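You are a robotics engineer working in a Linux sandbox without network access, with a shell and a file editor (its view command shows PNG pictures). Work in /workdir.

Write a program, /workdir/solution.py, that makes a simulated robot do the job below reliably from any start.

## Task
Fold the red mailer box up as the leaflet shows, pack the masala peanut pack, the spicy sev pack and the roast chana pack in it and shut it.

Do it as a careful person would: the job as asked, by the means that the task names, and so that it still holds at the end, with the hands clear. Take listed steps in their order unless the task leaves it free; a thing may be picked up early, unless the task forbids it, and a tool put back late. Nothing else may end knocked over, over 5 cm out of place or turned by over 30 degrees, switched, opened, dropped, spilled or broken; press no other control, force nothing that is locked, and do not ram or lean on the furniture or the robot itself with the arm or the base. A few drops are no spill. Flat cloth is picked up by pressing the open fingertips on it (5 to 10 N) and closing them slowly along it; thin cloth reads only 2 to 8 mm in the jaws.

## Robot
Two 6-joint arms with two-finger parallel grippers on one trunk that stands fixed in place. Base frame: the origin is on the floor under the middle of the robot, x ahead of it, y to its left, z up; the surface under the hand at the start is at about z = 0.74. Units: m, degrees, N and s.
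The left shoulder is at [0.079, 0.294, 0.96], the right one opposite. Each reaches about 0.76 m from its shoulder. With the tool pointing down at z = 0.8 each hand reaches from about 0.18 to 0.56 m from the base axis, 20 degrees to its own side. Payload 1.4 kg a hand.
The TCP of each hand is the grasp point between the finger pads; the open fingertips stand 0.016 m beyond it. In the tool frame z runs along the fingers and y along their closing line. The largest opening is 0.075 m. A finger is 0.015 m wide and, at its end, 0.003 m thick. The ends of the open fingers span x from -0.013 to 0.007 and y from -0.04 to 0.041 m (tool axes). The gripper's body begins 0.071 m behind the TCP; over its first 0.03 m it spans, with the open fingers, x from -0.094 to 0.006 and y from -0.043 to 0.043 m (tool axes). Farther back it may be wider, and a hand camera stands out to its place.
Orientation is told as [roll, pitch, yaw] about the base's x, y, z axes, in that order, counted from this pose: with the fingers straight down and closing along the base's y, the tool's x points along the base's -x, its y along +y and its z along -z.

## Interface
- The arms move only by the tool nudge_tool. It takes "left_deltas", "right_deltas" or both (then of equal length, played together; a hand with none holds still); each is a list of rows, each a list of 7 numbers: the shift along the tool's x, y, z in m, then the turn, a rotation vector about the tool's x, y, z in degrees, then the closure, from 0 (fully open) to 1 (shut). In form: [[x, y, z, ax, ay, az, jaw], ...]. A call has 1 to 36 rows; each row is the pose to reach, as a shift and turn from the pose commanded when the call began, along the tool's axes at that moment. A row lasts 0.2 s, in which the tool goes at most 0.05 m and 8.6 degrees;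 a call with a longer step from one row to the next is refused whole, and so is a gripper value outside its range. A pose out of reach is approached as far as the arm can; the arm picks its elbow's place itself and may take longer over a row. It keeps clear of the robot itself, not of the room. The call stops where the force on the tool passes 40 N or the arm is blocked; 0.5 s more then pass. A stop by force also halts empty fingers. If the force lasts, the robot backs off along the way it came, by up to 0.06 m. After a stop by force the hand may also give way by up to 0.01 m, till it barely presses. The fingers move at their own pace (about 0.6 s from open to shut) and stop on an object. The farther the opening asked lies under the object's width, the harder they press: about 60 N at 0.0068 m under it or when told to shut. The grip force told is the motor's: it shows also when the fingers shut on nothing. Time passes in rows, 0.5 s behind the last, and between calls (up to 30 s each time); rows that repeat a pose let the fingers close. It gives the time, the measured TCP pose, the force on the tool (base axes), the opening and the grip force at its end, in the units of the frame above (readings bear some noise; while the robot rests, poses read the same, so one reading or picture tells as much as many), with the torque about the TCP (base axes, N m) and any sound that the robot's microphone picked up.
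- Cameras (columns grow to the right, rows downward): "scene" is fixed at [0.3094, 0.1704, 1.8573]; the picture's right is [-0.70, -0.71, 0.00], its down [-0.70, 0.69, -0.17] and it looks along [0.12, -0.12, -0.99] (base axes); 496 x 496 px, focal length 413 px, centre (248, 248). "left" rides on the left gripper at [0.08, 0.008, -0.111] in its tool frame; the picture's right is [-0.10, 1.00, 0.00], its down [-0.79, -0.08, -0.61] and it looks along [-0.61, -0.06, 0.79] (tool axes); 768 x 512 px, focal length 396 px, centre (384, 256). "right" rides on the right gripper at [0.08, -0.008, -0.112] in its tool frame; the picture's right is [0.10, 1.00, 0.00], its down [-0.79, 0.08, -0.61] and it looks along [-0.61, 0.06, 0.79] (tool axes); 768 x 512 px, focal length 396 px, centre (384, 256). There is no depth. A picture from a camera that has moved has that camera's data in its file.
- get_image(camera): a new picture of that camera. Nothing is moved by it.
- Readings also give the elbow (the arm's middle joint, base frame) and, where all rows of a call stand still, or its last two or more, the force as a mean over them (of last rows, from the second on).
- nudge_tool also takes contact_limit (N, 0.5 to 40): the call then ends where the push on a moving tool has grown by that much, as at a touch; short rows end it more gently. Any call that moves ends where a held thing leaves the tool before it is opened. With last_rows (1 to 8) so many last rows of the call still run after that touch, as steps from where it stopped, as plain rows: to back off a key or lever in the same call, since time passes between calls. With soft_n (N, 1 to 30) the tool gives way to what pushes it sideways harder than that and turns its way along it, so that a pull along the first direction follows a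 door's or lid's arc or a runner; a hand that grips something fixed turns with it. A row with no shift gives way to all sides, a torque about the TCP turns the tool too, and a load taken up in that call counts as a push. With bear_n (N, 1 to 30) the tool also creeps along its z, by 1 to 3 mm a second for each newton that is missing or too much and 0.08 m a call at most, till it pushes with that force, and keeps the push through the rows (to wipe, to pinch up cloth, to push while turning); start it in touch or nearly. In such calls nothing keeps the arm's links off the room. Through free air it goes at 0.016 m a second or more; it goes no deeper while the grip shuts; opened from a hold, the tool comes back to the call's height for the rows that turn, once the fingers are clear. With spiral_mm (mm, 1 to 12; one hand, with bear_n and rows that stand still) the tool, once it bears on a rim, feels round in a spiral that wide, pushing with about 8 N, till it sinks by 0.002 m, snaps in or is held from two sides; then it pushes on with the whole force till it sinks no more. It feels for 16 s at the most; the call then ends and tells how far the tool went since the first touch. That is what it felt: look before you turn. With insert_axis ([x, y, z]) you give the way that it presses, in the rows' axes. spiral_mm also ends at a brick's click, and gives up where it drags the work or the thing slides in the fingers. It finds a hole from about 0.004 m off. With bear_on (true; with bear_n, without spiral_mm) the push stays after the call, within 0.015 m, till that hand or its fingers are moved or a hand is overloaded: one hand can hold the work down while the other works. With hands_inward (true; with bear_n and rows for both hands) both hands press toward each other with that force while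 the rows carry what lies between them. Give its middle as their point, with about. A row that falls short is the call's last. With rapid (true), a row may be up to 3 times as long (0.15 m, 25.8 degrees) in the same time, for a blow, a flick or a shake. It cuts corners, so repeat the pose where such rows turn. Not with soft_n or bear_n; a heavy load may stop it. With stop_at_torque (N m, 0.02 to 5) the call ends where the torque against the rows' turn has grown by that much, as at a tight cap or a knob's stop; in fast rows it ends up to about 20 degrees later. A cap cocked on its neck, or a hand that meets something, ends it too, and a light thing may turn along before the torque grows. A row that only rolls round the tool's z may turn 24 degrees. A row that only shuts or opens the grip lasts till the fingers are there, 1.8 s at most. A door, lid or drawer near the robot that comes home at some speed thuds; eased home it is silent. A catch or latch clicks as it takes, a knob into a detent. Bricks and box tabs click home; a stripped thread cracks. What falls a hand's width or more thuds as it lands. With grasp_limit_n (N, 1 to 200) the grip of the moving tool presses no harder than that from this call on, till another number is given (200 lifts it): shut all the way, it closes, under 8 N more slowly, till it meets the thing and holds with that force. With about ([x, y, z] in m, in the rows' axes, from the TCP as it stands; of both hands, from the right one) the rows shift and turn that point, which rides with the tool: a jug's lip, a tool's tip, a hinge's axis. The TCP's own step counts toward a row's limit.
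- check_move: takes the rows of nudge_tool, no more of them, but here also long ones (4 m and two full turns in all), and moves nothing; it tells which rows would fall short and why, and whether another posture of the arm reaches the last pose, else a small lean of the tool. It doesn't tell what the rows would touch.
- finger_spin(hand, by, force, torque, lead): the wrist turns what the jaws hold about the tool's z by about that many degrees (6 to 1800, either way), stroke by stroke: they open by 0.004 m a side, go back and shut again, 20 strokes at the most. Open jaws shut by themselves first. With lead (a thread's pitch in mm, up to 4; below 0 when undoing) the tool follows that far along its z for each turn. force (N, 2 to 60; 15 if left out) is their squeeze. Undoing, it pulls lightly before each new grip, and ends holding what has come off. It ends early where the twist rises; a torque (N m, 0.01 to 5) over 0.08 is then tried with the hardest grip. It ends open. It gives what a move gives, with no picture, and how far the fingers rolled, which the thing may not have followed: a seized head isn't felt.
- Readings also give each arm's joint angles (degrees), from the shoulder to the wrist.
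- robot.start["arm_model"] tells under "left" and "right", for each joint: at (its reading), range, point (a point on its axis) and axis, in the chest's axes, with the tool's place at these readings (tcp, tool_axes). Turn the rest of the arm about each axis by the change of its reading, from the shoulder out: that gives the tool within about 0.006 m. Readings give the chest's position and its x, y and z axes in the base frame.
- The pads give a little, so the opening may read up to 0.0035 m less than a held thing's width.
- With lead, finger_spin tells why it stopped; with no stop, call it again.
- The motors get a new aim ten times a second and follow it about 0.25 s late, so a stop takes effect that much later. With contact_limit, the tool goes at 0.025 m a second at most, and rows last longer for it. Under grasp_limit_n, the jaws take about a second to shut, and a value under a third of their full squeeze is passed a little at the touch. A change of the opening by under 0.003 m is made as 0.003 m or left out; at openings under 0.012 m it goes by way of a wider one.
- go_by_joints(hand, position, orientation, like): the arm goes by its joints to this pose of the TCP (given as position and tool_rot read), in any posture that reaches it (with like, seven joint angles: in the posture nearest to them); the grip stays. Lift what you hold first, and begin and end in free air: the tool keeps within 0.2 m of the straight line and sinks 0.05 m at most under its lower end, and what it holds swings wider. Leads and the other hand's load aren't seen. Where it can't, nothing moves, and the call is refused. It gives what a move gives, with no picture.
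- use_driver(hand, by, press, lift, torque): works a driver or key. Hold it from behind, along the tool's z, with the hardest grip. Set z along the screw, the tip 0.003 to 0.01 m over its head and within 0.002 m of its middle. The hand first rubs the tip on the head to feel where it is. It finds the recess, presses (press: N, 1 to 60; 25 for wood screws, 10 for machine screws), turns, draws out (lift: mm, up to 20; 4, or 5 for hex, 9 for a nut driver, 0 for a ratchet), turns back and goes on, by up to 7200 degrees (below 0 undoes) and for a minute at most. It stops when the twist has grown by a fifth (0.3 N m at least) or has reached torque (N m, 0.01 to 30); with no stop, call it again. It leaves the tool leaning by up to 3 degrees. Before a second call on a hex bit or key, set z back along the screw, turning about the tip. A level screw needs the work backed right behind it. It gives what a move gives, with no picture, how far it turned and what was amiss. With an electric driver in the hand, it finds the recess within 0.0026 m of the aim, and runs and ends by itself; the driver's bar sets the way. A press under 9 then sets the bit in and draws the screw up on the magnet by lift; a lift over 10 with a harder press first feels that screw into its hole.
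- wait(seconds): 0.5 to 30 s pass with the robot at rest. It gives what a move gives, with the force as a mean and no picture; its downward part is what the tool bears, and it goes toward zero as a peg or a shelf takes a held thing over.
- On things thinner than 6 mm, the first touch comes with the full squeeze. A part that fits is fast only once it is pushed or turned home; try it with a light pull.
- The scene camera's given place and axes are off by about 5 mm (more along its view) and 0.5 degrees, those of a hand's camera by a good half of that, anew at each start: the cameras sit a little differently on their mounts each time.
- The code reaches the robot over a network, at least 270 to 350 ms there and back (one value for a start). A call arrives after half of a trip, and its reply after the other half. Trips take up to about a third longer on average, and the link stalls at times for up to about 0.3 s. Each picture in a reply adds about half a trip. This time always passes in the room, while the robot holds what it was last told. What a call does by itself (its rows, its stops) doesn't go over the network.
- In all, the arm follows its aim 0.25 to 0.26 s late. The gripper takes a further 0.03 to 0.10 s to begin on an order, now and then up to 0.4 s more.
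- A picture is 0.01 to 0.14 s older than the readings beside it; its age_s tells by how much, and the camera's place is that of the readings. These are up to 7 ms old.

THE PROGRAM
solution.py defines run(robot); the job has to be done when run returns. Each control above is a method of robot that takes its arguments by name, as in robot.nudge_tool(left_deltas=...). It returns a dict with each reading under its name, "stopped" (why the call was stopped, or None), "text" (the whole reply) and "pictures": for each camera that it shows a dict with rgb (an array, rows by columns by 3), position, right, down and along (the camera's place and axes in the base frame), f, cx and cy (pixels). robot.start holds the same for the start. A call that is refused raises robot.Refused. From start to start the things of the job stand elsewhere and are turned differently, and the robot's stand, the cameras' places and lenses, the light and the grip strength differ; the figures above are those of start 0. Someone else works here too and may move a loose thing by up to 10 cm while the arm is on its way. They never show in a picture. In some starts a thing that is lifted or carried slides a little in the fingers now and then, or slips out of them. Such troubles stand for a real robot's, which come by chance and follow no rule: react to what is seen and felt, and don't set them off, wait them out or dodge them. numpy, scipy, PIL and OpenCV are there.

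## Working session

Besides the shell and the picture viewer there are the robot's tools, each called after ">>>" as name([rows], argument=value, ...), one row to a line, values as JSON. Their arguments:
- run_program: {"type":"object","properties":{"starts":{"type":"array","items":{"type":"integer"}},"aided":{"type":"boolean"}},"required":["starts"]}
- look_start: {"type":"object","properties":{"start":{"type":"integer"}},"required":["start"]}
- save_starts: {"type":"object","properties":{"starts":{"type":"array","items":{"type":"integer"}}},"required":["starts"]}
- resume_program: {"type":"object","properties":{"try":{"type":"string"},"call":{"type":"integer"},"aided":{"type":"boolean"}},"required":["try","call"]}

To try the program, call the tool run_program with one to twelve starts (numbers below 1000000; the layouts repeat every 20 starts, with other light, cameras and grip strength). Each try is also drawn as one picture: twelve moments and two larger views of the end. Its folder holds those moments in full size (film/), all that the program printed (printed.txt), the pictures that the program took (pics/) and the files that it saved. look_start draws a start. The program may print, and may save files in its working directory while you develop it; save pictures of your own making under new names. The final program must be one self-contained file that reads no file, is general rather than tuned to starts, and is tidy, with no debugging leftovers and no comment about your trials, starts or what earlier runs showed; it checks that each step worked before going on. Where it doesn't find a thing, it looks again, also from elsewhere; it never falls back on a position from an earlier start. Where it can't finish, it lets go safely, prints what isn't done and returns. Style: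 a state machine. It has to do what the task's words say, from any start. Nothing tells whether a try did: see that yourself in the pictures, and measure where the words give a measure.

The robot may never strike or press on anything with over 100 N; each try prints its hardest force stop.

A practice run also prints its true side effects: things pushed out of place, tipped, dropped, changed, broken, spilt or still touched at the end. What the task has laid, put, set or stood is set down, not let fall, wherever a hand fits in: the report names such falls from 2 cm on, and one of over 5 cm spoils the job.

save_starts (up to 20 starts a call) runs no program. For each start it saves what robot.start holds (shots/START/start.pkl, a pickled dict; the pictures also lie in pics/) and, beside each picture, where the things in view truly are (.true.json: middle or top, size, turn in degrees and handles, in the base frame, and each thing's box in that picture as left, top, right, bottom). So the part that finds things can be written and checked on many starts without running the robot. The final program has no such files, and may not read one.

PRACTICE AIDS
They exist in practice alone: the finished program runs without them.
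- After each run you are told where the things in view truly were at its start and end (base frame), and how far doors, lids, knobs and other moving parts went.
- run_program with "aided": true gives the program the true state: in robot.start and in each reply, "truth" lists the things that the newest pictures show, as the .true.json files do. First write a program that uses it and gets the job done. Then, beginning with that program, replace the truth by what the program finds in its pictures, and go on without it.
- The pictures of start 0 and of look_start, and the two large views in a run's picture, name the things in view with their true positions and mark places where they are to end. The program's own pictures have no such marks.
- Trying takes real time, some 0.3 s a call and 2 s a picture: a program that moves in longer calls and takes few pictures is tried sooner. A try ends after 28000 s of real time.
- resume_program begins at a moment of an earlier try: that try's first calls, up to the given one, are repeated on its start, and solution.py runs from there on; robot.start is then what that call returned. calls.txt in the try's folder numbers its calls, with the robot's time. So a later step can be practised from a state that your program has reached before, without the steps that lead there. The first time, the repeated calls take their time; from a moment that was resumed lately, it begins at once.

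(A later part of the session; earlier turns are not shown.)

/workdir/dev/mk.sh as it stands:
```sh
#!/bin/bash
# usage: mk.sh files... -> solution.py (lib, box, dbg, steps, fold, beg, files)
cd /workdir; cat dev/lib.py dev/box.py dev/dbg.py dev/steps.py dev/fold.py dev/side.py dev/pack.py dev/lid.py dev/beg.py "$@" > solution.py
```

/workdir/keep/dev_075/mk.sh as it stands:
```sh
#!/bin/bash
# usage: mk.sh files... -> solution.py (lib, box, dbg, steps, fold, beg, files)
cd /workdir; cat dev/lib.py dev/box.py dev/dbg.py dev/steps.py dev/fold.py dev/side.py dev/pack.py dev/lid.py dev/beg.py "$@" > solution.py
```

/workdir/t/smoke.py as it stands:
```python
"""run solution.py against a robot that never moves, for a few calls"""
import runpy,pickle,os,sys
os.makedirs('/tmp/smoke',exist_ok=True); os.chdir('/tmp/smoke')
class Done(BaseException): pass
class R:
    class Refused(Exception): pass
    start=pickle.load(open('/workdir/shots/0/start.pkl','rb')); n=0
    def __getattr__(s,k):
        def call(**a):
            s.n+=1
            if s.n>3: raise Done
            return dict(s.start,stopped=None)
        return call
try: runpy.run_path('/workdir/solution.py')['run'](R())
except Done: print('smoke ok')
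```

```bash
cd /workdir && cat src/a_arms.py src/b_box.py
```

```text
"""Fold the red mailer box up, pack the three snack packs in it and shut it.

Lengths are in mm, angles in degrees and forces in N; only the calls to the robot use metres.
The box frame has its origin under the middle of the base, X towards the lid and Y to the left.
"""
import re
from collections import Counter, namedtuple
from dataclasses import dataclass, replace

import cv2
import numpy as np
from scipy.ndimage import map_coordinates
from scipy.optimize import least_squares
from scipy.spatial.distance import cdist
from scipy.spatial.transform import Rotation


class Trouble(Exception):
    """A step did not go as planned."""


# ------------------------------------------------------------------------------------ geometry

def vec(*values):
    return np.array(values, float)


def unit(v):
    return v / np.linalg.norm(v)


def sind(angle):
    return np.sin(np.radians(angle))


def cosd(angle):
    return np.cos(np.radians(angle))


def heading(v):
    return np.degrees(np.arctan2(v[1], v[0]))


def turn(v):
    """The rotation matrix of a rotation vector."""
    angle = np.linalg.norm(v)
    if angle < 1e-9:
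        return np.eye(3)
    K = np.array([[0, -v[2], v[1]], [v[2], 0, -v[0]], [-v[1], v[0], 0]]) / angle
    return np.eye(3) + sind(angle) * K + (1 - cosd(angle)) * K @ K


def rot(axis, angle):
    return turn(unit(axis) * angle)


def turn_of(R):
    return Rotation.from_matrix(R).as_rotvec(degrees=True)


EX, EY, EZ = np.eye(3)
TABLE = 740.0


# ---------------------------------------------------------------------------------------- arms

HANDS = ('left', 'right')
SIDE = {'left': 1, 'right': -1}
OPEN = 75.0
TIP = vec(0, 0, 16)
DOWN = np.diag([-1.0, 1, -1])
JOINT_LOW = vec(-148, -88, 2, -88, 2, -118)
JOINT_HIGH = vec(173, 118, 175, 88, 178, 118)
JOINT_STIFFNESS = vec(80, 80, 80, 10, 10, 10) * 1000  # N mm per radian


def tool(azimuth, slope, roll=0):
    """Fingers towards the azimuth, sloping down; without roll they close level, camera behind."""
    return rot(EZ, azimuth) @ rot(EY, slope - 90) @ DOWN @ rot(EZ, roll)


def foot(hand):
    """Where the arm's first axis passes the shoulder."""
    return vec(60, 300 * SIDE[hand], 960)


def forward(hand, q):
    """The TCP, the tool's axes, and a point and the axis of each joint."""
    s = SIDE[hand]
    out = vec(cosd(q[0]), -s * sind(q[0]), 0)
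    across = vec(-out[1], out[0], 0)

    def link(angle):
        return sind(angle) * out + cosd(angle) * EZ

    shoulder = foot(hand) + 20 * out
    elbow = shoulder + 264 * link(q[1])
    bend = elbow + 245 * link(q[1] + q[2]) + 60 * link(q[1] + q[2] - 90)
    pitch = q[1] + q[2] + q[3]
    wrist, up = bend + 74 * link(pitch), link(pitch - 90)
    z = rot(s * up, q[4] - 90) @ link(pitch)
    x = rot(-s * z, q[5]) @ -up
    points = np.array([foot(hand), shoulder, elbow, bend, wrist, wrist])
    axes = np.array([-s * EZ, across, across, across, s * up, -s * z])
    return wrist + 166 * z + 44 * x, np.c_[x, np.cross(z, x), z], points, axes


def inverse(hand, tcp, R):
    """The joint angles for a pose of the tool; one that is too far gives a stretched arm."""
    s, z = SIDE[hand], R[:, 2]
    wrist = tcp + R @ vec(-44, 0, -166) - foot(hand)
    out = unit(wrist * (1, 1, 0))
    pitch = np.arctan2(-z[2], z @ out)
    r, h = wrist @ out - 20 - 74 * np.cos(pitch), wrist[2] + 74 * np.sin(pitch)
    upper, fore, span = 264, np.hypot(245, 60), np.hypot(r, h)
    first = np.arctan2(h, r) + np.arccos(np.clip(
        (upper ** 2 + span ** 2 - fore ** 2) / (2 * upper * span), -1, 1))
    second = np.arctan2(h - upper * np.sin(first), r - upper * np.cos(first)) - np.arctan2(60, 245)
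    unrolled = -(np.sin(pitch) * out + np.cos(pitch) * EZ)
    return np.degrees([
        -s * np.arctan2(out[1], out[0]), np.pi / 2 - first, first - second, pitch + second,
        np.pi / 2 + s * np.arcsin(np.clip(z @ np.cross(EZ, out), -1, 1)),
        -s * np.arctan2(np.cross(unrolled, R[:, 0]) @ z, unrolled @ R[:, 0])])


def read_pose(reading, hand):
    R = Rotation.from_euler('xyz', reading[hand + '_tool_rot'], degrees=True).as_matrix() @ DOWN
    return vec(*reading[hand + '_position']) * 1000, R


def read_joints(reading, hand):
    return np.delete(reading[hand + '_joint angles'], 2)


def true_pose(reading, hand, offset):
    """The pose of the tool, given how far each joint is from its reading."""
    q, (p, R) = read_joints(reading, hand), read_pose(reading, hand)
    (p0, R0), (p1, R1) = forward(hand, q)[:2], forward(hand, q + offset)[:2]
    return p + p1 - p0, R1 @ R0.T @ R


@dataclass
class Aim:
    """Where the point `at` of the tool is to be, how the tool is turned, and what it pushes with.

    gap is the opening of the jaws (None keeps it) and pace the longest row on the way there.
    """
    point: np.ndarray
    R: np.ndarray
    at: np.ndarray = (0, 0, 16)
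    push: np.ndarray = (0, 0, 0)
    gap: float = None
    pace: float = None

    def __post_init__(self):
        self.point, self.at, self.push = vec(*self.point), vec(*self.at), vec(*self.push)

    @property
    def tcp(self):
        return self.point - self.R @ self.at

    def but(self, **changes):
        return replace(self, **{'gap': None, 'pace': None, **changes})

    def shifted(self, by, **changes):
        return self.but(point=self.point + by, **changes)

    def turned(self, pivot, R, **changes):
        return self.but(point=pivot + R @ (self.point - pivot), R=R @ self.R, **changes)


def leeway(hand, aim):
    """How many degrees the aim leaves to a joint's limit or to a nearly stretched elbow."""
    q = inverse(hand, aim.tcp, aim.R)
    return min((q - JOINT_LOW).min(), (JOINT_HIGH - q).min(), q[2] - 25)


class Arms:
    """Moves the two soft arms by aims in true room coordinates."""

    def __init__(self, robot):
        self.robot, self.reading = robot, robot.start
        self.offset = {hand: np.zeros(6) for hand in HANDS}
        self.sent = {hand: read_pose(self.reading, hand) for hand in HANDS}
        self.gap = {hand: min(OPEN, self.width(hand)) for hand in HANDS}
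        self.aim = {hand: Aim(*self.sent[hand], at=(0, 0, 0)) for hand in HANDS}
        self.unsure, self.clicks = set(HANDS), 0

    def width(self, hand):
        return self.reading[hand + '_grip_width'] * 1000

    def here(self, hand, **changes):
        """The hand's last aim, moved to where the hand has got to and without a push."""
        p, R = true_pose(self.reading, hand, self.offset[hand])
        return self.aim[hand].but(**{'point': p + R @ self.aim[hand].at, 'push': (0, 0, 0), **changes})

    def where(self, hand):
        return self.here(hand).point

    def joints(self, hand, aim):
        """Joint angles for an aim; at a joint's limit the tool leans so as to keep to the point."""
        low, high = JOINT_LOW + self.offset[hand], JOINT_HIGH + self.offset[hand]
        low[2] = 20
        q = inverse(hand, aim.tcp, aim.R)
        if np.all((low < q) & (q < high)):
            return q

        def miss(q):
            p, R = forward(hand, q)[:2]
            return np.r_[p + R @ aim.at - aim.point, 0.5 * turn_of(R @ aim.R.T)]

        best = least_squares(miss, np.clip(q, low + 1, high - 1), bounds=(low, high), xtol=1e-4)
        if np.linalg.norm(best.fun[3:]) > 0.5 * 20:
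            raise Trouble(f'the {hand} hand cannot reach {aim.point.round()}')
        return best.x

    def command(self, hand, aim):
        """The pose to ask for, so that the joints give way to the aim under its push."""
        q = self.joints(hand, aim)
        _, _, points, axes = forward(hand, q)
        give = np.degrees(np.cross(axes, aim.point - points) @ aim.push / JOINT_STIFFNESS)
        return forward(hand, np.clip(q + give - self.offset[hand], JOINT_LOW, JOINT_HIGH))[:2]

    def rows(self, hand, aims, pace, bend):
        """The poses and openings, row by row, that lead through the aims."""
        rows, (p0, R0), gap0 = [], self.sent[hand], self.gap[hand]
        for aim in aims:
            p, R = self.command(hand, aim)
            gap, v = gap0 if aim.gap is None else aim.gap, turn_of(R0.T @ R)
            n = int(np.ceil(max(1, np.linalg.norm(p - p0) / (aim.pace or pace), np.linalg.norm(v) / bend)))
            rows += [(p0 + (p - p0) * k, R0 @ turn(v * k), gap0 + (gap - gap0) * k)
                     for k in np.arange(1, n + 1) / n]
            p0, R0, gap0 = p, R, gap
        return rows

    def play(self, paths, pace=40, bend=8, rest=0, **options):
        """Take the hands through their aims side by side."""
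        rows = {hand: self.rows(hand, aims, pace, bend) for hand, aims in paths.items()}
        self.aim.update({hand: aims[-1] for hand, aims in paths.items()})
        count = max(map(len, rows.values())) + rest
        for hand in rows:
            rows[hand] += rows[hand][-1:] * (count - len(rows[hand]))
        self.send(rows, count, **options)

    def send(self, rows, count, holding=False, **options):
        """Send rows; a stop is trouble, unless card merely slid from between the fingers."""
        done = 0
        while done < count:
            last, deltas = min(done + 36, count), {}
            for hand in rows:
                p0, R0 = self.sent[hand]
                deltas[hand + '_deltas'] = [
                    np.r_[R0.T @ (p - p0) / 1000, turn_of(R0.T @ R), np.clip(1 - gap / OPEN, 0, 1)].tolist()
                    for p, R, gap in rows[hand][done:last]]
            try:
                self.reading = self.robot.nudge_tool(**deltas, **options)
            except self.robot.Refused as refusal:
                raise Trouble(f'a move was refused: {refusal}')
            self.clicks += str(self.reading.get('heard')).count('click')
            stop = self.reading['stopped'] or '; '.join(
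                f'{key}: {text}' for key, text in self.reading.items() if 'reach' in key)
            slid = 'left the tool' in stop and not holding and re.search(r'row (\d+)', stop)
            if slid:
                last, holding = done + max(0, int(slid[1]) - 1), True
            for hand in rows:
                p, R, self.gap[hand] = rows[hand][max(0, last - 1)]
                self.sent[hand] = read_pose(self.reading, hand) if stop else (p, R)
            if stop:
                self.unsure |= set(rows)
                if not slid:
                    raise Trouble(stop)
            done = last

    def move(self, hand, *aims, **how):
        self.play({hand: aims}, **how)

    def jaws(self, hand, gap, force=200):
        """Open or shut the fingers where they are, and wait for them."""
        self.send({hand: [(*self.sent[hand], gap)]}, 1, grasp_limit_n=force)

    def settle(self, hand):
        """Command the pose that the hand has, so that later shifts count from a known pose."""
        p, R = read_pose(self.reading, hand)
        angles = Rotation.from_matrix(R @ DOWN).as_euler('xyz', degrees=True)
        try:
            self.reading = self.robot.go_by_joints(
                hand=hand, position=(p / 1000).tolist(), orientation=angles.tolist(),
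                like=list(self.reading[hand + '_joint angles']))
        except self.robot.Refused:
            return
        self.sent[hand] = p, R
        self.unsure.discard(hand)

    def swing(self, **goals):
        """Move through free air, along straight lines in the joints."""
        paths = {}
        for hand, aims in goals.items():
            if hand in self.unsure:
                self.settle(hand)
            q0, paths[hand] = inverse(hand, *self.sent[hand]) + self.offset[hand], []
            for aim in aims:
                q, (p0, R0) = self.joints(hand, aim), forward(hand, q0)[:2]
                n = int(np.ceil(max(1, np.linalg.norm(aim.tcp - p0) / 38, np.abs(q - q0).max() / 10,
                                    np.linalg.norm(turn_of(R0.T @ aim.R)) / 7.4)))
                paths[hand] += [Aim(*forward(hand, q0 + (q - q0) * k / n)[:2], (0, 0, 0), gap=aim.gap)
                                for k in range(1, n)] + [aim]
                q0 = q
        self.play(paths, pace=49, bend=8.5)


# ----------------------------------------------------------------------------------------- box

CARD = 2.7
HALF_X, HALF_Y = 56.4, 93.2


def cut_blank():
    """For each panel its parent, its crease (axis and place) and its outline in the flat blank."""
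    def mirrored(half):
        return half + [(x, -y) for x, y in half[::-1]]

    notch = [(-121.6 + 10 * sind(a), 10 * cosd(a)) for a in (0, 25, 50, 75)]
    corner = [(264 + 25 * sind(a), 52 + 25 * cosd(a)) for a in (0, 22, 45, 68, 90)]
    panels = {
        'base': (None, None, mirrored([(-HALF_X, HALF_Y), (HALF_X, HALF_Y)])),
        'front': ('base', (0, -HALF_X), mirrored([(-HALF_X, 89.8), (-121.6, 89.8)] + notch)),
        'back': ('base', (0, HALF_X), mirrored([(HALF_X, 89.8), (121.7, 89.8)])),
        'lid': ('back', (0, 121.7), mirrored([(121.7, 81.6), (230.7, 81.6)])),
        'tuck': ('lid', (0, 230.7), mirrored([(230.7, 77)] + corner))}
    ear = [(60, 89.8), (60, 139), (63, 142), (104, 142), (117.3, 118), (119.5, 89.8)]
    wing = [(123, 81.6), (128, 100), (138, 113), (151, 124.5), (171, 137), (204, 137), (223.5, 81.6)]
    for side, s in SIDE.items():
        for name, parent, crease, outline in (
                ('front ear', 'front', 89.8, [(-x, y) for x, y in ear]),
                ('back ear', 'back', 89.8, ear),
                ('wing', 'lid', 81.6, wing),
                ('outer', 'base', HALF_Y, [(-58.2, HALF_Y), (-58.2, 158.3), (58.2, 158.3), (58.2, HALF_Y)]),
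                ('top', f'{side} outer', 158.3, [(-54, 158.3), (-54, 165.3), (54, 165.3), (54, 158.3)]),
                ('inner', f'{side} top', 165.3, [(-54, 165.3), (-51, 228.3), (51, 228.3), (54, 165.3)])):
            panels[f'{side} {name}'] = parent, (1, s * crease), [(x, s * y) for x, y in outline]
    return panels


def crease_of(name):
    """A point of the panel's crease in the flat blank, and the way from it into the panel."""
    axis, place = PANELS[name][1]
    out = np.eye(3)[axis] * np.sign(place)
    return out * abs(place) + EZ * CARD / 2, out


PANELS = cut_blank()
NAMES = list(PANELS)
CREASES = {name: (crease_of(name)[0], np.cross(crease_of(name)[1], EZ)) for name in NAMES[1:]}


def fold(angles):
    """For each panel the turn and shift that take its flat coordinates to the box frame."""
    frames = {'base': (np.eye(3), np.zeros(3))}
    for name, (point, axis) in CREASES.items():
        R, t = frames[PANELS[name][0]]
        bend = turn(axis * angles.get(name, 0))
        frames[name] = R @ bend, t + R @ (point - bend @ point)
    return frames


class Box:
    """Where the box stands and how far each crease is folded."""

    def __init__(self, x, y, yaw):
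        self.angles = dict.fromkeys(CREASES, 0.0)
        self.place(x, y, yaw)

    def place(self, x, y, yaw):
        self.pose, self.origin, self.R = vec(x, y, yaw), vec(x, y, TABLE), rot(EZ, yaw)

    def world(self, point):
        return self.origin + self.R @ vec(*point)

    def local(self, point):
        return self.R.T @ (point - self.origin)

    def panel(self, name, angles=()):
        """The frame of a panel, with some creases taken to be folded otherwise."""
        return fold({**self.angles, **dict(angles)})[name]

    def aim(self, point, R, push=(0, 0, 0), **more):
        """An aim that is given in the box frame."""
        return Aim(self.world(point), self.R @ R, push=self.R @ vec(*push), **more)
```

```bash
cd /workdir && cat src/c_see.py
```

```text
# -------------------------------------------------------------------------------------- seeing

def chart_blank():
    """A map of the flat blank's panels, and points all round them: panel, place, way out, cut or not."""
    chart, rows = np.full((600, 600), -1, np.int32), []
    for k, outline in enumerate(OUTLINES):
        cv2.fillPoly(chart, [np.round((outline[:, :2] + 300) * 16).astype(np.int32)], k, shift=4)
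    for k, outline in enumerate(OUTLINES):
        ahead = np.roll(outline, -1, 0)
        up = EZ * np.sign(np.cross(outline, ahead).sum(0)[2])
        for a, b in zip(outline, ahead):
            n, out = int(np.linalg.norm(b - a) / 6), np.cross(unit(b - a), up)
            for p in a + np.outer((np.arange(n) + 0.5) / max(n, 1), b - a):
                x, y, _ = np.round(p + 2 * out + 300).astype(int)
                rows.append((k, p, out, chart[y, x] < 0))
    return chart, *map(np.array, zip(*rows))


def carries(name, panel):
    """Whether the panel moves with the crease of that name."""
    return panel is not None and (panel == name or carries(name, PANELS[panel][0]))


def corners(x, y, z):
    return np.array(np.meshgrid(x, y, z), float).reshape(3, -1).T


OUTLINES = [np.c_[outline, np.zeros(len(outline))] for _, _, outline in PANELS.values()]
CHART, RIM_PANEL, RIM, RIM_OUT, RIM_CUT = chart_blank()
CARRIED = np.array([[carries(name, panel) for name in CREASES] for panel in NAMES])
BALL = np.array([unit(v) for v in corners(*[(-1, 0, 1)] * 3) if v.any()])
FINGER = np.r_[corners((-6, 6), (0, 3), 16), corners(-80, (0, 8), -45), corners(6, (0, 24), -45),
               corners((-95, 6), (0, 24), -58)]
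GRIPPER = (corners((-95, 8), (-46, 46), (-60, -88)), corners((-74, -14), (-30, 30), (-85, -195)),
           np.r_[corners((66, 102), (-24, 24), (-133, -100)), corners(-15, (-6, 6), -120)])
FINGER_ENDS = np.array([(5, -39.5, 16), (5, 39.5, 16)])

# What a look estimates, as parts of one vector: each camera's seat on its mount (shift and turn),
# each arm's joint offsets, their play at that moment, the pose of the box and its creases.
MOUNT = {'scene': slice(0, 6), 'left': slice(6, 12), 'right': slice(12, 18)}
OFFSET = {'left': slice(18, 24), 'right': slice(24, 30)}
LASTING = 30
POSE, ANGLES = slice(30, 36), slice(36, 36 + len(CREASES))
PLAY = vec(0.3, 0.25, 0.3, 0.5, 0.5, 0.5)
DRIFT = np.diag(np.r_[np.zeros(18), PLAY, PLAY] ** 2) / 16


class View:
    """A picture: where its camera is said to be, how red each pixel is, and which the robot hides."""

    def __init__(self, camera, picture, reading):
        self.camera, self.reading = camera, reading
        self.rgb = cv2.GaussianBlur(picture['rgb'].astype(np.float32), (0, 0), 0.8)
        r, g, b = self.rgb.transpose(2, 0, 1)
        self.red = np.clip((r - g - np.abs(g - b)) / (r + 12), 0, 1)
        self.f, self.centre = picture['f'], vec(picture['cx'], picture['cy']) - 0.5
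        self.seat = vec(*picture['position']) * 1000, np.c_[picture['right'], picture['down'], picture['along']]
        if camera in HANDS:
            p, R = read_pose(reading, camera)
            self.seat = R.T @ (self.seat[0] - p), R.T @ self.seat[1]
        self.scale = 4 if camera in HANDS else 1

    def mounted(self, state):
        """The camera's place and axes on what carries it."""
        (at, axes), error = self.seat, state[MOUNT[self.camera]]
        return at + axes @ error[:3], axes @ turn(error[3:])

    def eye(self, state, play=0):
        """The camera's place and axes in the room."""
        at, axes = self.mounted(state)
        if self.camera not in HANDS:
            return at, axes
        p, R = true_pose(self.reading, self.camera, state[OFFSET[self.camera]] + play)
        return p + R @ at, R @ axes

    def pixels(self, points, eye):
        seen = (points - eye[0]) @ eye[1]
        return self.centre + self.f * seen[..., :2] / np.maximum(seen[..., 2:], 5)

    def rays(self, pixels, eye):
        return np.c_[(pixels - self.centre) / self.f, np.ones(len(pixels))] @ eye[1].T

    def on_level(self, pixel, eye, z):
        ray = self.rays([pixel], eye)[0]
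        return eye[0] + ray * (z - eye[0][2]) / ray[2]

    def mask_robot(self, state):
        """Mark the pixels that the arms may hide, and weigh the others as card or not card."""
        eye, self.hidden = self.eye(state), np.zeros(self.red.shape, np.uint8)
        for hand in HANDS:
            p, R = true_pose(self.reading, hand, state[OFFSET[hand]])
            finger = FINGER + (0, self.reading[hand + '_grip_width'] * 500, 0)
            parts = [p + part @ R.T for part in (finger, finger * (1, -1, 1), *GRIPPER)]
            joints, axes = forward(hand, read_joints(self.reading, hand))[2:]
            joints[5] += 70 * SIDE[hand] * axes[4]  # the wrist's motor
            parts += [np.r_[a + 45 * BALL, b + 45 * BALL] for a, b in zip(joints[1:], joints[2:])]
            for part in parts[:3] if hand == self.camera else parts:
                part = (part[:, None] + BALL * (2.5 if hand == self.camera else 10)).reshape(-1, 3)
                part = part[(part - eye[0]) @ eye[1][:, 2] > 12]
                if len(part) > 2:
                    cv2.fillConvexPoly(self.hidden, cv2.convexHull(self.pixels(part, eye).astype(np.int32)), 1)
        self.weight = cv2.resize(np.clip((self.red - 0.33) * 8, -1, 1) * (1 - self.hidden), None,
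                                 fx=1 / self.scale, fy=1 / self.scale, interpolation=cv2.INTER_AREA)

    def shadow(self, outlines, eye):
        """The small picture's pixels that these flat shapes cover."""
        image = np.zeros(self.weight.shape, np.uint8)
        pixels = ((self.pixels(np.concatenate(outlines), eye) + 0.5) / self.scale - 0.5) * 8
        for polygon in np.split(np.clip(pixels, -3e4, 3e4).astype(np.int32), np.cumsum([*map(len, outlines)])[:-1]):
            cv2.fillPoly(image, [polygon], 1, shift=3)
        return image

    def cover(self, outlines, eye):
        """How well the shapes cover what is red and nothing else."""
        return float(np.vdot(self.shadow(outlines, eye), self.weight))

    def red_ends(self, pixels, ways, reach):
        """How far out from each pixel the red ends, and whether it does so clearly."""
        steps = np.arange(-reach - 3, reach + 4.0)
        x, y = (pixels[:, None] + steps[:, None] * ways[:, None]).transpose(2, 0, 1)
        red = np.minimum(map_coordinates(self.red, (y, x), order=1, mode='nearest'), 0.55)
        hidden = map_coordinates(self.hidden, (y, x), order=0, cval=1)
        drop = (red[:, :-4] + red[:, 1:-3] - red[:, 3:-1] - red[:, 4:]) / 2
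        drop *= (hidden[:, :-4] + hidden[:, 4:] == 0) & (red[:, :-4] > 0.3)
        best = 1 + np.argmax((drop * (1 - 0.4 * (steps[2:-2] / reach) ** 2))[:, 1:-1], 1)
        before, peak, after = (drop[np.arange(len(best)), best + k] for k in (-1, 0, 1))
        fine = np.clip((before - after) / np.minimum(2 * (before - 2 * peak + after), -1e-3), -1, 1)
        return steps[best + 2] + fine, peak > 0.17

    def fingertip(self, near):
        """The pixel at which a dark finger, coming from the picture's lower edge, ends."""
        left, top = near.astype(int) - (30, 28)
        patch = self.rgb[top:top + 80, left:left + 60].max(2)
        dark, bright = np.percentile(patch[65:], 20), np.median(patch[:30])
        labels = cv2.connectedComponents((patch < (dark + bright) / 2).astype(np.uint8))[1]
        rows, columns = np.nonzero(labels == 1 + np.argmax(np.bincount(labels[65:].ravel(), minlength=2)[1:]))
        if bright < 1.3 * dark or len(rows) < 300 or rows.min() < 2:
            return None
        end = rows < rows.min() + 4
        return (left + columns[end].mean(), top + rows.min()) if 10 < end.sum() < 60 else None


class Shape:
    """The panels of the box in the room, as a state vector has them."""

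    def __init__(self, state):
        x, y, yaw, lift, roll, tip = state[POSE]
        frames = fold(dict(zip(CREASES, state[ANGLES]))).values()
        self.origin, self.R = vec(x, y, TABLE + lift), rot(EZ, yaw) @ turn(vec(roll, tip, 0))
        self.heel = self.origin + rot(EZ, yaw) @ EX * HALF_X
        self.turns = self.R @ np.array([R for R, _ in frames])
        self.shifts = self.heel + (np.array([t for _, t in frames]) - EX * HALF_X) @ self.R.T

    def outlines(self):
        return [(flat + EZ * CARD / 2) @ R.T + t for flat, R, t in zip(OUTLINES, self.turns, self.shifts)]

    def faces(self, at):
        """The height, in the flat blank, of the face that each panel turns to this place."""
        return np.where(np.sum((at - self.shifts) * self.turns[:, :, 2], 1) > CARD / 2, CARD, 0)

    def first_hit(self, at, rays):
        """How far along each ray it first meets the card."""
        start, ways = np.einsum('kj,kji->ki', at - self.shifts, self.turns)[:, None], rays @ self.turns
        far = (self.faces(at)[:, None] - start[..., 2]) / (ways[..., 2] + 1e-9)
        x, y, _ = np.clip(np.round(start + far[..., None] * ways + 300), 0, 599).astype(int).transpose(2, 0, 1)
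        return np.where((CHART[y, x] == np.arange(len(NAMES))[:, None]) & (far > 0), far, np.inf).min(0)

    def edges(self, view, eye):
        """The rim points where red should end in this view: panel, place, pixel and way out."""
        def placed(flat):
            return np.einsum('nij,nj->ni', self.turns[RIM_PANEL], flat) + self.shifts[RIM_PANEL]

        face = np.outer(self.faces(eye[0])[RIM_PANEL], EZ)
        points = placed(RIM + face)
        pixels, depth = view.pixels(points, eye), (points - eye[0]) @ eye[1][:, 2]
        along, out, rim = (view.pixels(placed(RIM + to), eye) - pixels
                           for to in (face + np.cross(EZ, RIM_OUT), face + RIM_OUT, CARD * EZ - face))
        ways = along[:, ::-1] * (1, -1) / (np.linalg.norm(along, axis=1)[:, None] + 1e-9)
        ways *= np.sign(np.sum(out * ways, 1))[:, None]
        k = np.flatnonzero((depth > 30) & np.all((pixels > 4) & (pixels < 2 * view.centre - 4), 1))
        k = k[view.hidden[pixels[k, 1].astype(int), pixels[k, 0].astype(int)] == 0]
        cuts = k[RIM_CUT[k]]  # a brown cut edge close in front of a point would be taken for it
        veiled = (cdist(pixels[k], pixels[cuts]) < 4) & (depth[k, None] > depth[cuts] + 20)
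        k = k[~veiled.any(1) & (np.linalg.norm(along[k], axis=1) > 0.15)]
        spread = np.sum(out * ways, 1)[k] + 0.02
        by = np.maximum(2.5, 1.6 * spread)
        within, beyond = (self.first_hit(eye[0], view.rays(pixels[k] + s * by[:, None] * ways[k], eye))
                          for s in (-1, 1))
        cut_shows = RIM_CUT[k] & (np.sum(rim * ways, 1)[k] > 2) & (beyond > depth[k])
        k = k[(np.abs(within - depth[k]) < by / spread + 3) & (np.isinf(beyond) | cut_shows)]
        return RIM_PANEL[k], points[k], pixels[k], ways[k]

    def twists(self):
        """How the panels move with each number of the pose and with each crease."""
        turns = [twist(R @ point + t, R @ axis)
                 for (point, axis), R, t in zip(CREASES.values(), self.turns[1:], self.shifts[1:])]
        pose = [slide(EX), slide(EY), twist(self.origin, EZ), slide(EZ),
                twist(self.heel, self.R[:, 0]), twist(self.heel, self.R[:, 1])]
        return np.array(pose).T, np.array(turns).T


def slide(way):
    return np.r_[way, 0, 0, 0]


def twist(point, axis):
    return np.radians(np.r_[np.cross(point, axis), axis])


def pulls(view, eye, points, ways):
    """How far each point's pixel goes along its way for a unit slide or twist of the point."""
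    seen = (points - eye[0]) @ eye[1]
    slope = np.c_[ways, -np.sum(ways * seen[:, :2], 1) / seen[:, 2]] * view.f / seen[:, 2:] @ eye[1].T
    return np.c_[slope, np.cross(points, slope)], view.f / seen[:, 2]


def mount_twists(eye):
    return np.array([slide(axis) for axis in eye[1].T] + [twist(eye[0], axis) for axis in eye[1].T]).T


def climb(score, start, spread, tries, rng):
    """Improve a vector by random steps in one or two of its numbers at a time."""
    best, top = start, score(start)
    free = np.flatnonzero(spread)
    for _ in range(tries):
        trial, k = best.copy(), rng.choice(free, rng.integers(1, 3))
        trial[k] += rng.normal(size=len(k)) * spread[k] * rng.choice((0.15, 0.5, 1.5))
        value = score(trial)
        if value > top:
            best, top = trial, value
    return best


# The merit of a fit counts the red pixels that it covers and the edge points that it meets or misses.
Fit = namedtuple('Fit', 'match merit stray state covariance')
CLEARLY = 150


class Eyes:
    """Fits the folded blank to pictures, and learns on the way how cameras and joints are off."""

    def __init__(self, robot, arms, box):
        self.robot, self.arms, self.box = robot, arms, box
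        self.rng = np.random.default_rng(0)
        self.errors = np.zeros(LASTING)
        hand_mount, joints = (3, 3, 5, 0.3, 0.3, 0.3), (1, 1, 1.3, 2.5, 2.5, 2.5)
        self.covariance = np.diag(np.r_[5, 5, 9, 0.5, 0.5, 0.5, hand_mount, hand_mount, joints, joints] ** 2)
        self.doubt, self.expected, self.views = dict.fromkeys(CREASES, 0.3), {}, {}

    def take(self, camera):
        view = View(camera, self.robot.get_image(camera=camera)['pictures'][camera], self.arms.reading)
        view.mask_robot(self.errors)
        return view

    def expect(self, angles, doubt=15):
        """Note where some creases should be after the coming moves, and by how much they may not be."""
        self.expected.update(angles)
        self.doubt.update(dict.fromkeys(angles, doubt))

    def know(self, angles, doubt):
        """Note where the fingers have felt some creases to be."""
        self.box.angles.update(angles)
        self.expect(angles, doubt)

    def priors(self, slip, tilt):
        """State and spread as expected; after a big fold also as if it had come off by half or not at all."""
        seen, hoped, doubt = (vec(*values.values()) for values in (
            self.box.angles, {**self.box.angles, **self.expected}, self.doubt))
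        shapes, change = [(hoped, doubt)], np.abs(hoped - seen)
        if change.max() > 40:
            shapes += [(angles, np.maximum(doubt, 25 * (change > 10))) for angles in ((seen + hoped) / 2, seen)]
        for angles, doubt in shapes:
            back = angles[list(CREASES).index('back')]
            tip = back / 2 * (4 < back < 45)  # the lid's weight may tip the box onto its back wall
            yield (np.r_[self.errors, self.box.pose, 0, 0, tip, angles],
                   np.r_[slip, slip, slip / 2, tilt, tilt, max(tilt, 1.4 * tip), doubt])

    def free_fit(self, views, prior, spread):
        """Fit, and set panels free whose edges are not where they should be, as long as that helps."""
        best = self.fit(views, prior, spread)
        while best.stray.any():
            spread = np.maximum(spread, np.r_[np.zeros(6), 20 * best.stray[1:] + 10 * CARRIED[best.stray].any(0)])
            fit = self.fit(views, prior, spread)
            if fit.merit < best.merit + CLEARLY or fit.match < best.match:
                break
            best = fit
        return best

    def best_fit(self, views, priors):
        """The fit from the first prior, unless another one is clearly better."""
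        first, *others = (self.free_fit(views, *prior) for prior in priors)
        return max([first] + [fit for fit in others if fit.merit > first.merit + CLEARLY], key=lambda fit: fit.merit)

    def look(self, *cameras, slip=5, tilt=0.2):
        """Bring the box up to date, and return how far it was from where it was taken to be."""
        views, before = [self.take(camera) for camera in cameras], self.box.pose
        fit = self.best_fit(views, self.priors(slip, tilt))
        if fit.match < 0.65:
            if 'scene' not in cameras:
                views.insert(0, self.take('scene'))
            moved = [(self.search(views[0], prior, 140, 45), spread) for prior, spread in self.priors(8, tilt)]
            fit = self.best_fit(views, [*self.priors(slip, tilt), *moved])
        self.accept(views, fit, 0.45)
        return np.linalg.norm((self.box.pose - before) * (1, 1, 2))

    def find_blank(self, camera):
        """Find the flat blank anywhere in a camera's picture."""
        view, (prior, spread) = self.take(camera), next(self.priors(8, 0.1))
        prior[POSE][:2] = 400, 170
        for reach in (500, 60):
            prior = self.search(view, prior, reach, 180)
        self.accept([view], self.fit([view], prior, spread), 0.6)

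    def accept(self, views, fit, least):
        if fit.match < least:
            raise Trouble('the box is not to be made out')
        self.errors, self.covariance = fit.state[:LASTING], fit.covariance[:LASTING, :LASTING] + DRIFT
        self.expected, self.views = {}, {view.camera: view for view in views}
        for view, play in zip(views, fit.state[ANGLES.stop:].reshape(-1, 6)):
            if view.camera in HANDS:
                self.arms.offset[view.camera] = fit.state[OFFSET[view.camera]] + play
        self.box.place(*fit.state[POSE][:3])
        for name, angle, doubt in zip(CREASES, fit.state[ANGLES], np.diag(fit.covariance)[ANGLES] ** 0.5):
            self.box.angles[name] = angle
            self.doubt[name] = max(doubt, min(self.doubt[name], 3))

    def search(self, view, state, reach, degrees):
        """The state with the box shifted and turned to where it covers the red best."""
        eye, place, found = view.eye(state), vec(*state[POSE][:2], TABLE), []
        margin = int(reach * view.f / np.linalg.norm(place - eye[0]) / view.scale)
        weight, middle = np.pad(view.weight, margin), view.pixels(place, eye)
        for yaw in np.arange(-degrees, degrees + 1, 5):
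            trial = state.copy()
            trial[POSE][2] = (trial[POSE][2] + yaw + 180) % 360 - 180
            shadow = view.shadow(Shape(trial).outlines(), eye).astype(np.float32)
            shift = np.subtract(cv2.minMaxLoc(cv2.matchTemplate(weight, shadow, cv2.TM_CCORR))[3], margin)
            trial[POSE][:2] = view.on_level(middle + shift * view.scale, eye, TABLE)[:2]
            found.append((view.cover(Shape(trial).outlines(), eye), trial))
        return max(found, key=lambda result: result[0])[1]

    def guess(self, views, prior, spread):
        """A rough state, from the red areas alone."""
        unsure = np.r_[np.diag(self.covariance) ** 0.5, spread]
        unsure[:OFFSET['left'].start] = 0
        for hand in set(HANDS) - {view.camera for view in views}:
            unsure[OFFSET[hand]] = 0
        unsure[unsure < 1] = 0

        def score(state):
            outlines = Shape(state).outlines()
            strain = np.sum(np.log1p(((state - prior) / np.maximum(unsure, 1)) ** 2 / 2))
            return sum(view.cover(outlines, view.eye(state)) for view in views) - 16 * strain

        state = climb(score, prior, unsure, 400, self.rng)
        for k in ANGLES.start + np.flatnonzero(unsure[ANGLES] > 9):
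            angles = np.clip(prior[k] + unsure[k] * np.linspace(-3, 3, 31), -60, 115)
            state = max([state] + [np.r_[state[:k], angle, state[k + 1:]] for angle in angles], key=score)
        return climb(score, state, unsure, 300, self.rng)

    def fit(self, views, prior, spread):
        """Move the model's edges onto those in the pictures; the share that gets there is the match."""
        size, plays = len(prior), np.zeros(6 * len(views))
        state, prior = np.r_[self.guess(views, prior, spread), plays], np.r_[prior, plays]
        known = np.diag(np.r_[np.ones(LASTING), spread, np.tile(PLAY, len(views))] ** -2.0)
        known[:LASTING, :LASTING] = np.linalg.inv(self.covariance)
        damping = np.zeros(len(state))
        damping[ANGLES] = 0.02
        for reach in (20, 14, 10, 7, 5, 4, 4):
            shape = Shape(state)
            found = [self.measure(view, shape, state, slice(size + 6 * k, size + 6 * k + 6), reach)
                     for k, view in enumerate(views)]
            panel, slopes, misses, noise, clear = map(np.concatenate, zip(*found))
            step = np.zeros(len(state))
            for slack in (4, 4, 2, 1, 1, 1):
                left = (misses - slopes @ step) / noise
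                weight = clear / (3 * noise * (1 + (left / slack) ** 2)) ** 2
                information = known + slopes.T @ (weight[:, None] * slopes)
                step = np.linalg.solve(information + np.diag(damping),
                                       slopes.T @ (weight * misses) + known @ (prior - state))
            state = state + step
        outlines, plays, met = Shape(state).outlines(), state[size:].reshape(-1, 6), clear & (np.abs(left) < 2)
        cover = sum(view.cover(outlines, view.eye(state, play)) for view, play in zip(views, plays))
        stray = np.bincount(panel, 0.4 - met, len(NAMES)) > 2
        return Fit(met.sum() / max(len(met), 30), cover + np.where(met, 6, -3).sum(), stray, state,
                   np.linalg.inv(information))

    def measure(self, view, shape, state, play, reach):
        """For each expected edge in a view: its panel, slopes by the state, miss, noise, and if it is clear."""
        eye = view.eye(state, state[play])
        panel, points, pixels, ways = shape.edges(view, eye)
        pull, zoom = pulls(view, eye, points, ways)
        slopes = np.zeros((len(panel), len(state)))
        of_pose, of_creases = shape.twists()
        slopes[:, POSE], slopes[:, ANGLES] = pull @ of_pose, pull @ of_creases * CARRIED[panel]
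        slopes[:, MOUNT[view.camera]] = -pull @ mount_twists(eye)
        if view.camera in HANDS:
            joints = forward(view.camera, read_joints(view.reading, view.camera))[2:]
            slopes[:, play] = slopes[:, OFFSET[view.camera]] = -pull @ np.array([*map(twist, *joints)]).T
        else:
            reach = max(3, reach // 3)
        misses, clear = view.red_ends(pixels, ways, reach)
        return panel, slopes, misses, np.hypot(max(0.6, reach / 5), 0.5 * zoom), clear

    def find_fingers(self, views):
        """Learn how a hand's camera sits from where the open fingertips are in its pictures."""
        view = views[0]
        for end in FINGER_ENDS:
            seat = view.mounted(self.errors)
            expected = view.pixels(end, seat)
            found = [pixel for pixel in (v.fingertip(expected) for v in views) if pixel is not None]
            if found:
                slopes = np.zeros((2, LASTING))
                pull = pulls(view, seat, np.array([end, end]), np.eye(2))[0]
                slopes[:, MOUNT[view.camera]] = -pull @ mount_twists(seat)
                shared = self.covariance @ slopes.T
                gain = shared @ np.linalg.inv(slopes @ shared + 2 * np.eye(2))
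                self.errors = self.errors + gain @ (np.median(found, 0) - expected)
                self.covariance = self.covariance - gain @ shared.T


# The colour of each pack, as a measure that is higher on it than on tray, table, box and the others.
TINTS = {'masala peanut pack': lambda r, g, b: np.minimum(r - g, 1.5 * (g - b)),
         'spicy sev pack': lambda r, g, b: g - b - np.abs(r - g),
         'roast chana pack': lambda r, g, b: g - np.maximum(r, b)}
PACK = corners((-39, 39), (-21, 21), (0, 18))
PLAN = np.stack(np.meshgrid(np.arange(180, 700.0), np.arange(-520, 480.0), TABLE + 22, indexing='ij'), -1)[:, :, 0]
COMPASS = np.array([(cosd(a), sind(a)) for a in range(0, 360, 10)])


def pack_spot(name, view, eye):
    """The places of the plan that have a pack's colour, and which of them border on the robot."""
    pixels = view.pixels(PLAN, eye).astype(np.float32)
    rgb = cv2.remap(view.rgb, pixels, None, cv2.INTER_LINEAR)
    hidden = cv2.remap(view.hidden, pixels, None, cv2.INTER_NEAREST, borderValue=1)
    tint = np.maximum(TINTS[name](*rgb.transpose(2, 0, 1)) / (rgb.max(2) + 12), 0) * (1 - hidden)
    peak = np.unravel_index(cv2.GaussianBlur(tint, (0, 0), 10).argmax(), tint.shape)
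    away = np.linalg.norm(PLAN - PLAN[peak], axis=2)
    inside, around = np.percentile(tint[away < 20], 70), np.percentile(tint[(away > 55) & (away < 70)], 75)
    mask = cv2.morphologyEx((tint > (inside + around) / 2).astype(np.uint8), cv2.MORPH_OPEN, np.ones((3, 3)))
    labels = cv2.connectedComponents(cv2.dilate(mask, np.ones((5, 5))))[1] * mask
    spot = labels == 1 + np.argmax(np.bincount(labels[away < 20], minlength=2)[1:])
    spot &= inside > max(0.22, around + 0.1)
    return PLAN[spot], cv2.dilate(hidden, np.ones((7, 7)))[spot] > 0


def pack_pose(name, view, eye):
    """The middle of a lying pack's underside and its heading, or None if it is not in plain view."""
    places, bordering = pack_spot(name, view, eye)
    if len(places) < 1500:
        return None
    reaches = places[:, :2] @ COMPASS.T
    free = ~bordering[reaches.argmax(0)]

    def misses(x):
        """By how much the outline is off all round; x ends with the heading and the blur's margin."""
        rays = x[:3] + PACK @ rot(EZ, x[3]).T - eye[0]
        outline = eye[0] + rays * (places[0, 2] - eye[0][2]) / rays[:, 2:]
        return np.r_[((outline[:, :2] @ COMPASS.T).max(0) - x[4] - reaches.max(0)) * free,
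                     (x[2] - TABLE - 6) / 1.5, 2 * x[4] - 1]

    best = min((least_squares(misses, np.r_[places.mean(0)[:2], TABLE + 6, yaw, 0.5], loss='soft_l1')
                for yaw in (0, 45, 90, 135)), key=lambda result: result.cost)
    if free.sum() < 28 or np.percentile(np.abs(best.fun[:-2]), 80) > 2.5:
        return None
    return best.x[:3], best.x[3]
```

```bash
cd /workdir && cat t/hook.py; cat t/mk.sh; cat /tmp/x1.py; cat /tmp/set9.txt; ls t; ls runs | tail -20
```

```text
# ================================================================= development hooks (not in the final file)
import inspect as _inspect, pickle as _pickle, time as _time, traceback as _tb
np.set_printoptions(precision=1,suppress=True,linewidth=250)
_LOG=open('log.txt','w'); CTX={'n':0,'truth':{},'lags':[],'looks':[]}
_print=print
def log(*a): _print(*a,file=_LOG); _LOG.flush()
TN={'front wall':'front','back wall':'back','lid':'lid','tuck flap':'tuck'}
for _s in HANDS:
    for _a,_b in(('front ear','front ear'),('back ear','back ear'),('outer wall','outer'),('wall top','top'),('inner wall','inner'),('lid wing','wing')): TN[f'{_s} {_a}']=f'{_s} {_b}'
SHORT={n:(n.split()[0][0].upper()+''.join(w[0] for w in n.split()[1:]) if ' ' in n else n) for n in CREASES}
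def _tag():
    f=_inspect.currentframe().f_back.f_back; out=[]
    while f:
        if f.f_code.co_qualname.startswith('Job.') and '<' not in f.f_code.co_qualname: out.append(f'{f.f_code.co_name}:{f.f_lineno-JOB0}')
        f=f.f_back
    return '/'.join(out[:2])
class Counted:
    def __init__(s,robot): s._r=robot
    def __getattr__(s,k):
        v=getattr(s._r,k)
        if k in('start','Refused'): return v
        def call(**a):
            CTX['n']+=1; r=v(**a)
            if k=='get_image':
                CTX['truth'].update({t['name']:t for t in r.get('truth') or []})
            else:
                CTX['truth']={}
                ex={k:v for k,v in r.items() if not any(k==h+'_'+x for h in HANDS for x in ('position','tool_rot','wrist_force','wrist_torque','grip_width','grip_force','joint angles','elbow')) and k not in('text','time','truth','pictures','chest position','chest axes') and 'allow a turn' not in k and 'mean force' not in k and k!='stops so far' and v}
                if ex: log('  !',CTX['n'],_tag(),str(ex)[:260])
            return r
        return call
def true_box():
    T=CTX['truth']; ang={TN[n[15:]]:t['now'] for n,t in T.items() if 'now' in t}; b=T.get('red mailer box'); box=CTX['job'].box
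    return ang,(vec(b['centre'][0]*1000,b['centre'][1]*1000,box.pose[2]+(b['yaw']+90-box.pose[2]+90)%180-90,b['tilt']) if b else None)
def peek(cam='scene',tag=''):
    if not CFG.get('aided',1): return
    CTX['job'].eyes.robot.get_image(camera=cam); ang,b=true_box()
    log('  SEE',f"#{CTX['n']}",tag,b,' '.join(f'{SHORT[k]}{v:.0f}' for k,v in ang.items() if abs(v)>.6))
_play,_look,_take,_fit,_jaws=Arms.play,Eyes.look,Eyes.take,Eyes.fit,Arms.jaws
def play(self,paths,**o):
    tag=_tag(); before={h:read_joints(self.reading,h) for h in HANDS}; sent=dict(self.sent); rows={h:self.rows(h,a,o.get('pace',40),o.get('bend',8)) for h,a in paths.items()}
    try: return _play(self,paths,**o)
    finally:
        box=CTX['job'].box; free=_inspect.currentframe().f_back.f_code.co_name=='swing'
        for h in paths:
            w=self.where(h); e=box.R.T@(w-self.aim[h].point); q,qc=read_joints(self.reading,h),inverse(h,*self.sent[h])
            CTX['lags'].append(dict(hand=h,tag=tag,free=free,q=q,before=before[h],path=np.array([inverse(h,*sent[h])]+[inverse(h,p,R) for p,R,_ in rows[h]]),push=self.aim[h].push,F=self.reading[h+'_wrist_force'],qi=inverse(h,*read_pose(self.reading,h))))
            log(f"{'s' if free else 'm'} #{CTX['n']} {tag} {h[0]} at{box.local(w).round().astype(int)} e{e.round().astype(int)} w{self.width(h):.0f}")
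        for k,cam in CFG.get('peek',{}).items():
            if not free and tag.startswith(k): peek(cam if cam!='hand' else list(paths)[0],tag)
def jaws(self,hand,*a):
    r=_jaws(self,hand,*a); log(f"j #{CTX['n']} {_tag()} {hand[0]} {a} w{self.width(hand):.1f}"); return r
def take(self,camera):
    v=_take(self,camera); v.n=CTX['n']; return v
def fit(self,views,prior,spread):
    r=_fit(self,views,prior,spread); CTX['match']=CTX.get('match','')+f' {r[0]:.2f}'
    CTX['looks'].append(dict(views=[(v.n,v.camera,{k:x for k,x in v.reading.items() if k not in('pictures','arm_model','truth','text')}) for v in views],prior=prior,spread=spread,cov=self.covariance,state=r.state,match=r.match,truth=true_box(),tag=_tag())); return r
def look(self,*c,**k):
    CTX['match']=''; unsure=[n for n,d in self.doubt.items() if d>3.01]
    try: return _look(self,*c,**k)
    finally:
        ang,b=true_box(); A=self.box.angles
        s=' '.join(f'{SHORT[n]}{A[n]:.0f}'+(f'({ang[n]:.0f})' if n in ang and abs(ang[n]-A[n])>2 else '')+(f'~{self.doubt[n]:.0f}' if self.doubt[n]>3.5 else '') for n in CREASES if n in unsure or n in ang and abs(ang[n]-A[n])>5)
        log(f"L #{CTX['n']} {_tag()} {''.join(x[0] for x in c)}{CTX['match']} {self.box.pose.round().astype(int)}",'' if b is None else f'd{self.box.pose-b[:3]}'+(f' tilt{b[3]}' if b[3] else ''),s)
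Arms.play,Eyes.look,Eyes.take,Eyes.fit,Arms.jaws=play,look,take,fit,jaws
def _dump(job):
    plain=lambda o:{k:v for k,v in vars(o).items() if k not in('robot','arms','box','eyes','views')}
    a=plain(job.arms); a['aim']={h:vars(x) for h,x in a['aim'].items()}; a['reading']={k:v for k,v in a['reading'].items() if k not in('pictures','arm_model')}
    return dict(n=CTX['n'],arms=a,box=plain(job.box),eyes=plain(job.eyes),job=plain(job))
_init,_run,_bring=Job.__init__,run,Job.bring_box
INDEX={s.name:k for k,s in enumerate(STATES)}
def init(self,robot):
    _init(self,robot); CTX['job']=self
    if CFG.get('resume'):
        d=_pickle.load(open('/workdir/runs/%s/state%s.pkl'%CFG['resume'][:2],'rb')); CTX['n']=d['n']; K=CFG['resume'][-1]
        self.found,self.pressed,self.packed=K>0,{s for s,k in(('left',5),('right',7)) if K>k},set(list(TINTS)[:max(0,K-12)])
        for o,k in((self.arms,'arms'),(self.box,'box'),(self.eyes,'eyes'),(self,'job')): vars(o).update(d[k])
        self.arms.aim={h:Aim(**x) for h,x in self.arms.aim.items()}; exec(CFG.get('set',''))
def bring(job,pose):
    name=_inspect.currentframe().f_back.f_locals['state'].name; k=INDEX.get(name,-1); seen=CTX.setdefault('dumped',Counter())
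    log(f"== {k if k>=0 else 99} {name} #{CTX['n']} t{job.arms.reading['time']:.0f} real{_time.time()-T0:.0f}")
    _pickle.dump(_dump(job),open(f"state{k if k>=0 else 99}{'_%d'%seen[k] if seen[k] else ''}.pkl",'wb')); seen[k]+=1
    if k>CFG.get('last',99): raise StopIteration
    _bring(job,pose)
Job.__init__,Job.bring_box=init,bring
def print(*a): log('  PRINT',*a); _print(*a)
T0=_time.time()
if CFG.get('resume'): STATES=STATES[CFG['resume'][-1]:]
TRIES=CFG.get('tries',TRIES)
def run(robot):
    try: _run(Counted(robot)); log('END')
    except StopIteration: log('STOP')
    except Exception: log(_tb.format_exc()); raise
    finally:
        j=CTX['job']; log(f"t{j.arms.reading['time']:.0f} real{_time.time()-T0:.0f} calls{CTX['n']} off",j.arms.offset['left'],j.arms.offset['right'])
        _pickle.dump({k:CTX[k] for k in('lags','looks')},open('data.pkl','wb'))
#!/bin/bash
# mk.sh "dict(last=3, resume=('076_start0',4), peek={'flick':'hand'})" [extra.py] -> solution.py with hooks;  mk.sh final -> without
cd /workdir; cat src/*.py > solution.py
if [ "$1" != final ]; then
  printf "\n\nCFG=%s\nJOB0=%d\n" "${1:-{\}}" $(cat src/[abc]*.py | wc -l) >> solution.py
  [ -n "$2" ] && cat "$2" >> solution.py
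  cat t/hook.py >> solution.py
fi
python -c "compile(open('solution.py').read(),'s','exec')"
python t/smoke.py

def lead_tuck_in(self):
    arms, box, lid, tuck = self.arms, self.box, self.box.angles['lid'], self.box.angles['tuck']
    sag=np.zeros(3)
    def aim(lid, tuck, push=0, off=0, d=50):
        R, t = box.panel('tuck', {'lid': lid, 'tuck': tuck})
        return box.aim(R @ vec(230.7+d, -25, -1 - off) + t, self.fork(lid), push * R[:, 2], at=(0, -30, 16), gap=60).shifted(sag,gap=60)
    def see():
        CTX['job'].eyes.robot.get_image(camera='scene'); a,b=true_box(); R,t=fold(a)['tuck']
        p=Box(*(b[:3]+D0)).local(arms.where('left')); f=R.T@(p-t)
        log('  SEE',b,{k:round(a.get(k,-99)) for k in('back','lid','tuck','left wing','right wing')},'d',round(f[0]-230.7),'off',round(-f[2],1),'lag',box.R.T@(arms.where('left')-arms.aim['left'].point))
    CTX['job'].eyes.robot.get_image(camera='scene'); D0=box.pose-true_box()[1][:3]
    first = aim(lid, tuck, off=22)
    self.eyes.expect({'lid': 91, 'tuck': 88}, 12)
    arms.swing(left=[first.shifted(box.R @ vec(0, 145, 45), gap=60), first.shifted(35 * EZ)])
    arms.move('left', first, pace=20); see()
    sag=(first.point-arms.where('left'))*EZ
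    arms.move('left', aim(lid, tuck, 0.5),pace=12); see()
    for row in ((-20,tuck+5,1),(-10,62,1.5),(-5,75,2.5),(0,90,3.5),(0,105,4),(0,116,4.5),(20,116,4.5),(40,116,4.5),(50,116,4.5),(60,115,4.5),(66,110,3.5)):
        if row[0]>=0: sag=sag*.6
        arms.move('left', aim(*row,d=50 if row[1]<80 and row[0]<10 else 46), pace=10); see()
lead_tuck_in.__code__=lead_tuck_in.__code__.replace(co_qualname='Job.lead_tuck_in')
Job.lead_tuck_in=lead_tuck_in
JOB.box.place(*POSE0); JOB.found=True; JOB.arms.clicks=4
JOB.box.angles.update({'front':90,'back':90,'lid':LID0,'right wing':88,**{f'{h} {p}':a for h in HANDS for p,a in (('outer',90),('top',85),('inner',95),('front ear',90),('back ear',90))}},**MORE); JOB.park()
ang.py
bench.py
dry.py
dryall.sh
ed.py
g1.py
g2.py
h.py
hook.py
lg.sh
lk.py
mk.sh
p0.py
p1.py
refit.py
s1.py
smoke.py
stray.py
sum.py
wing.py
zoom.py
089_start16
090_start11
090_start12
090_start13
090_start14
090_start15
090_start16
091_start11
091_start13
091_start14
091_start16
091_start17
091_start18
091_start19
091_start8
092_start14
093_start14
094_start14
095_start14
096_start14
```

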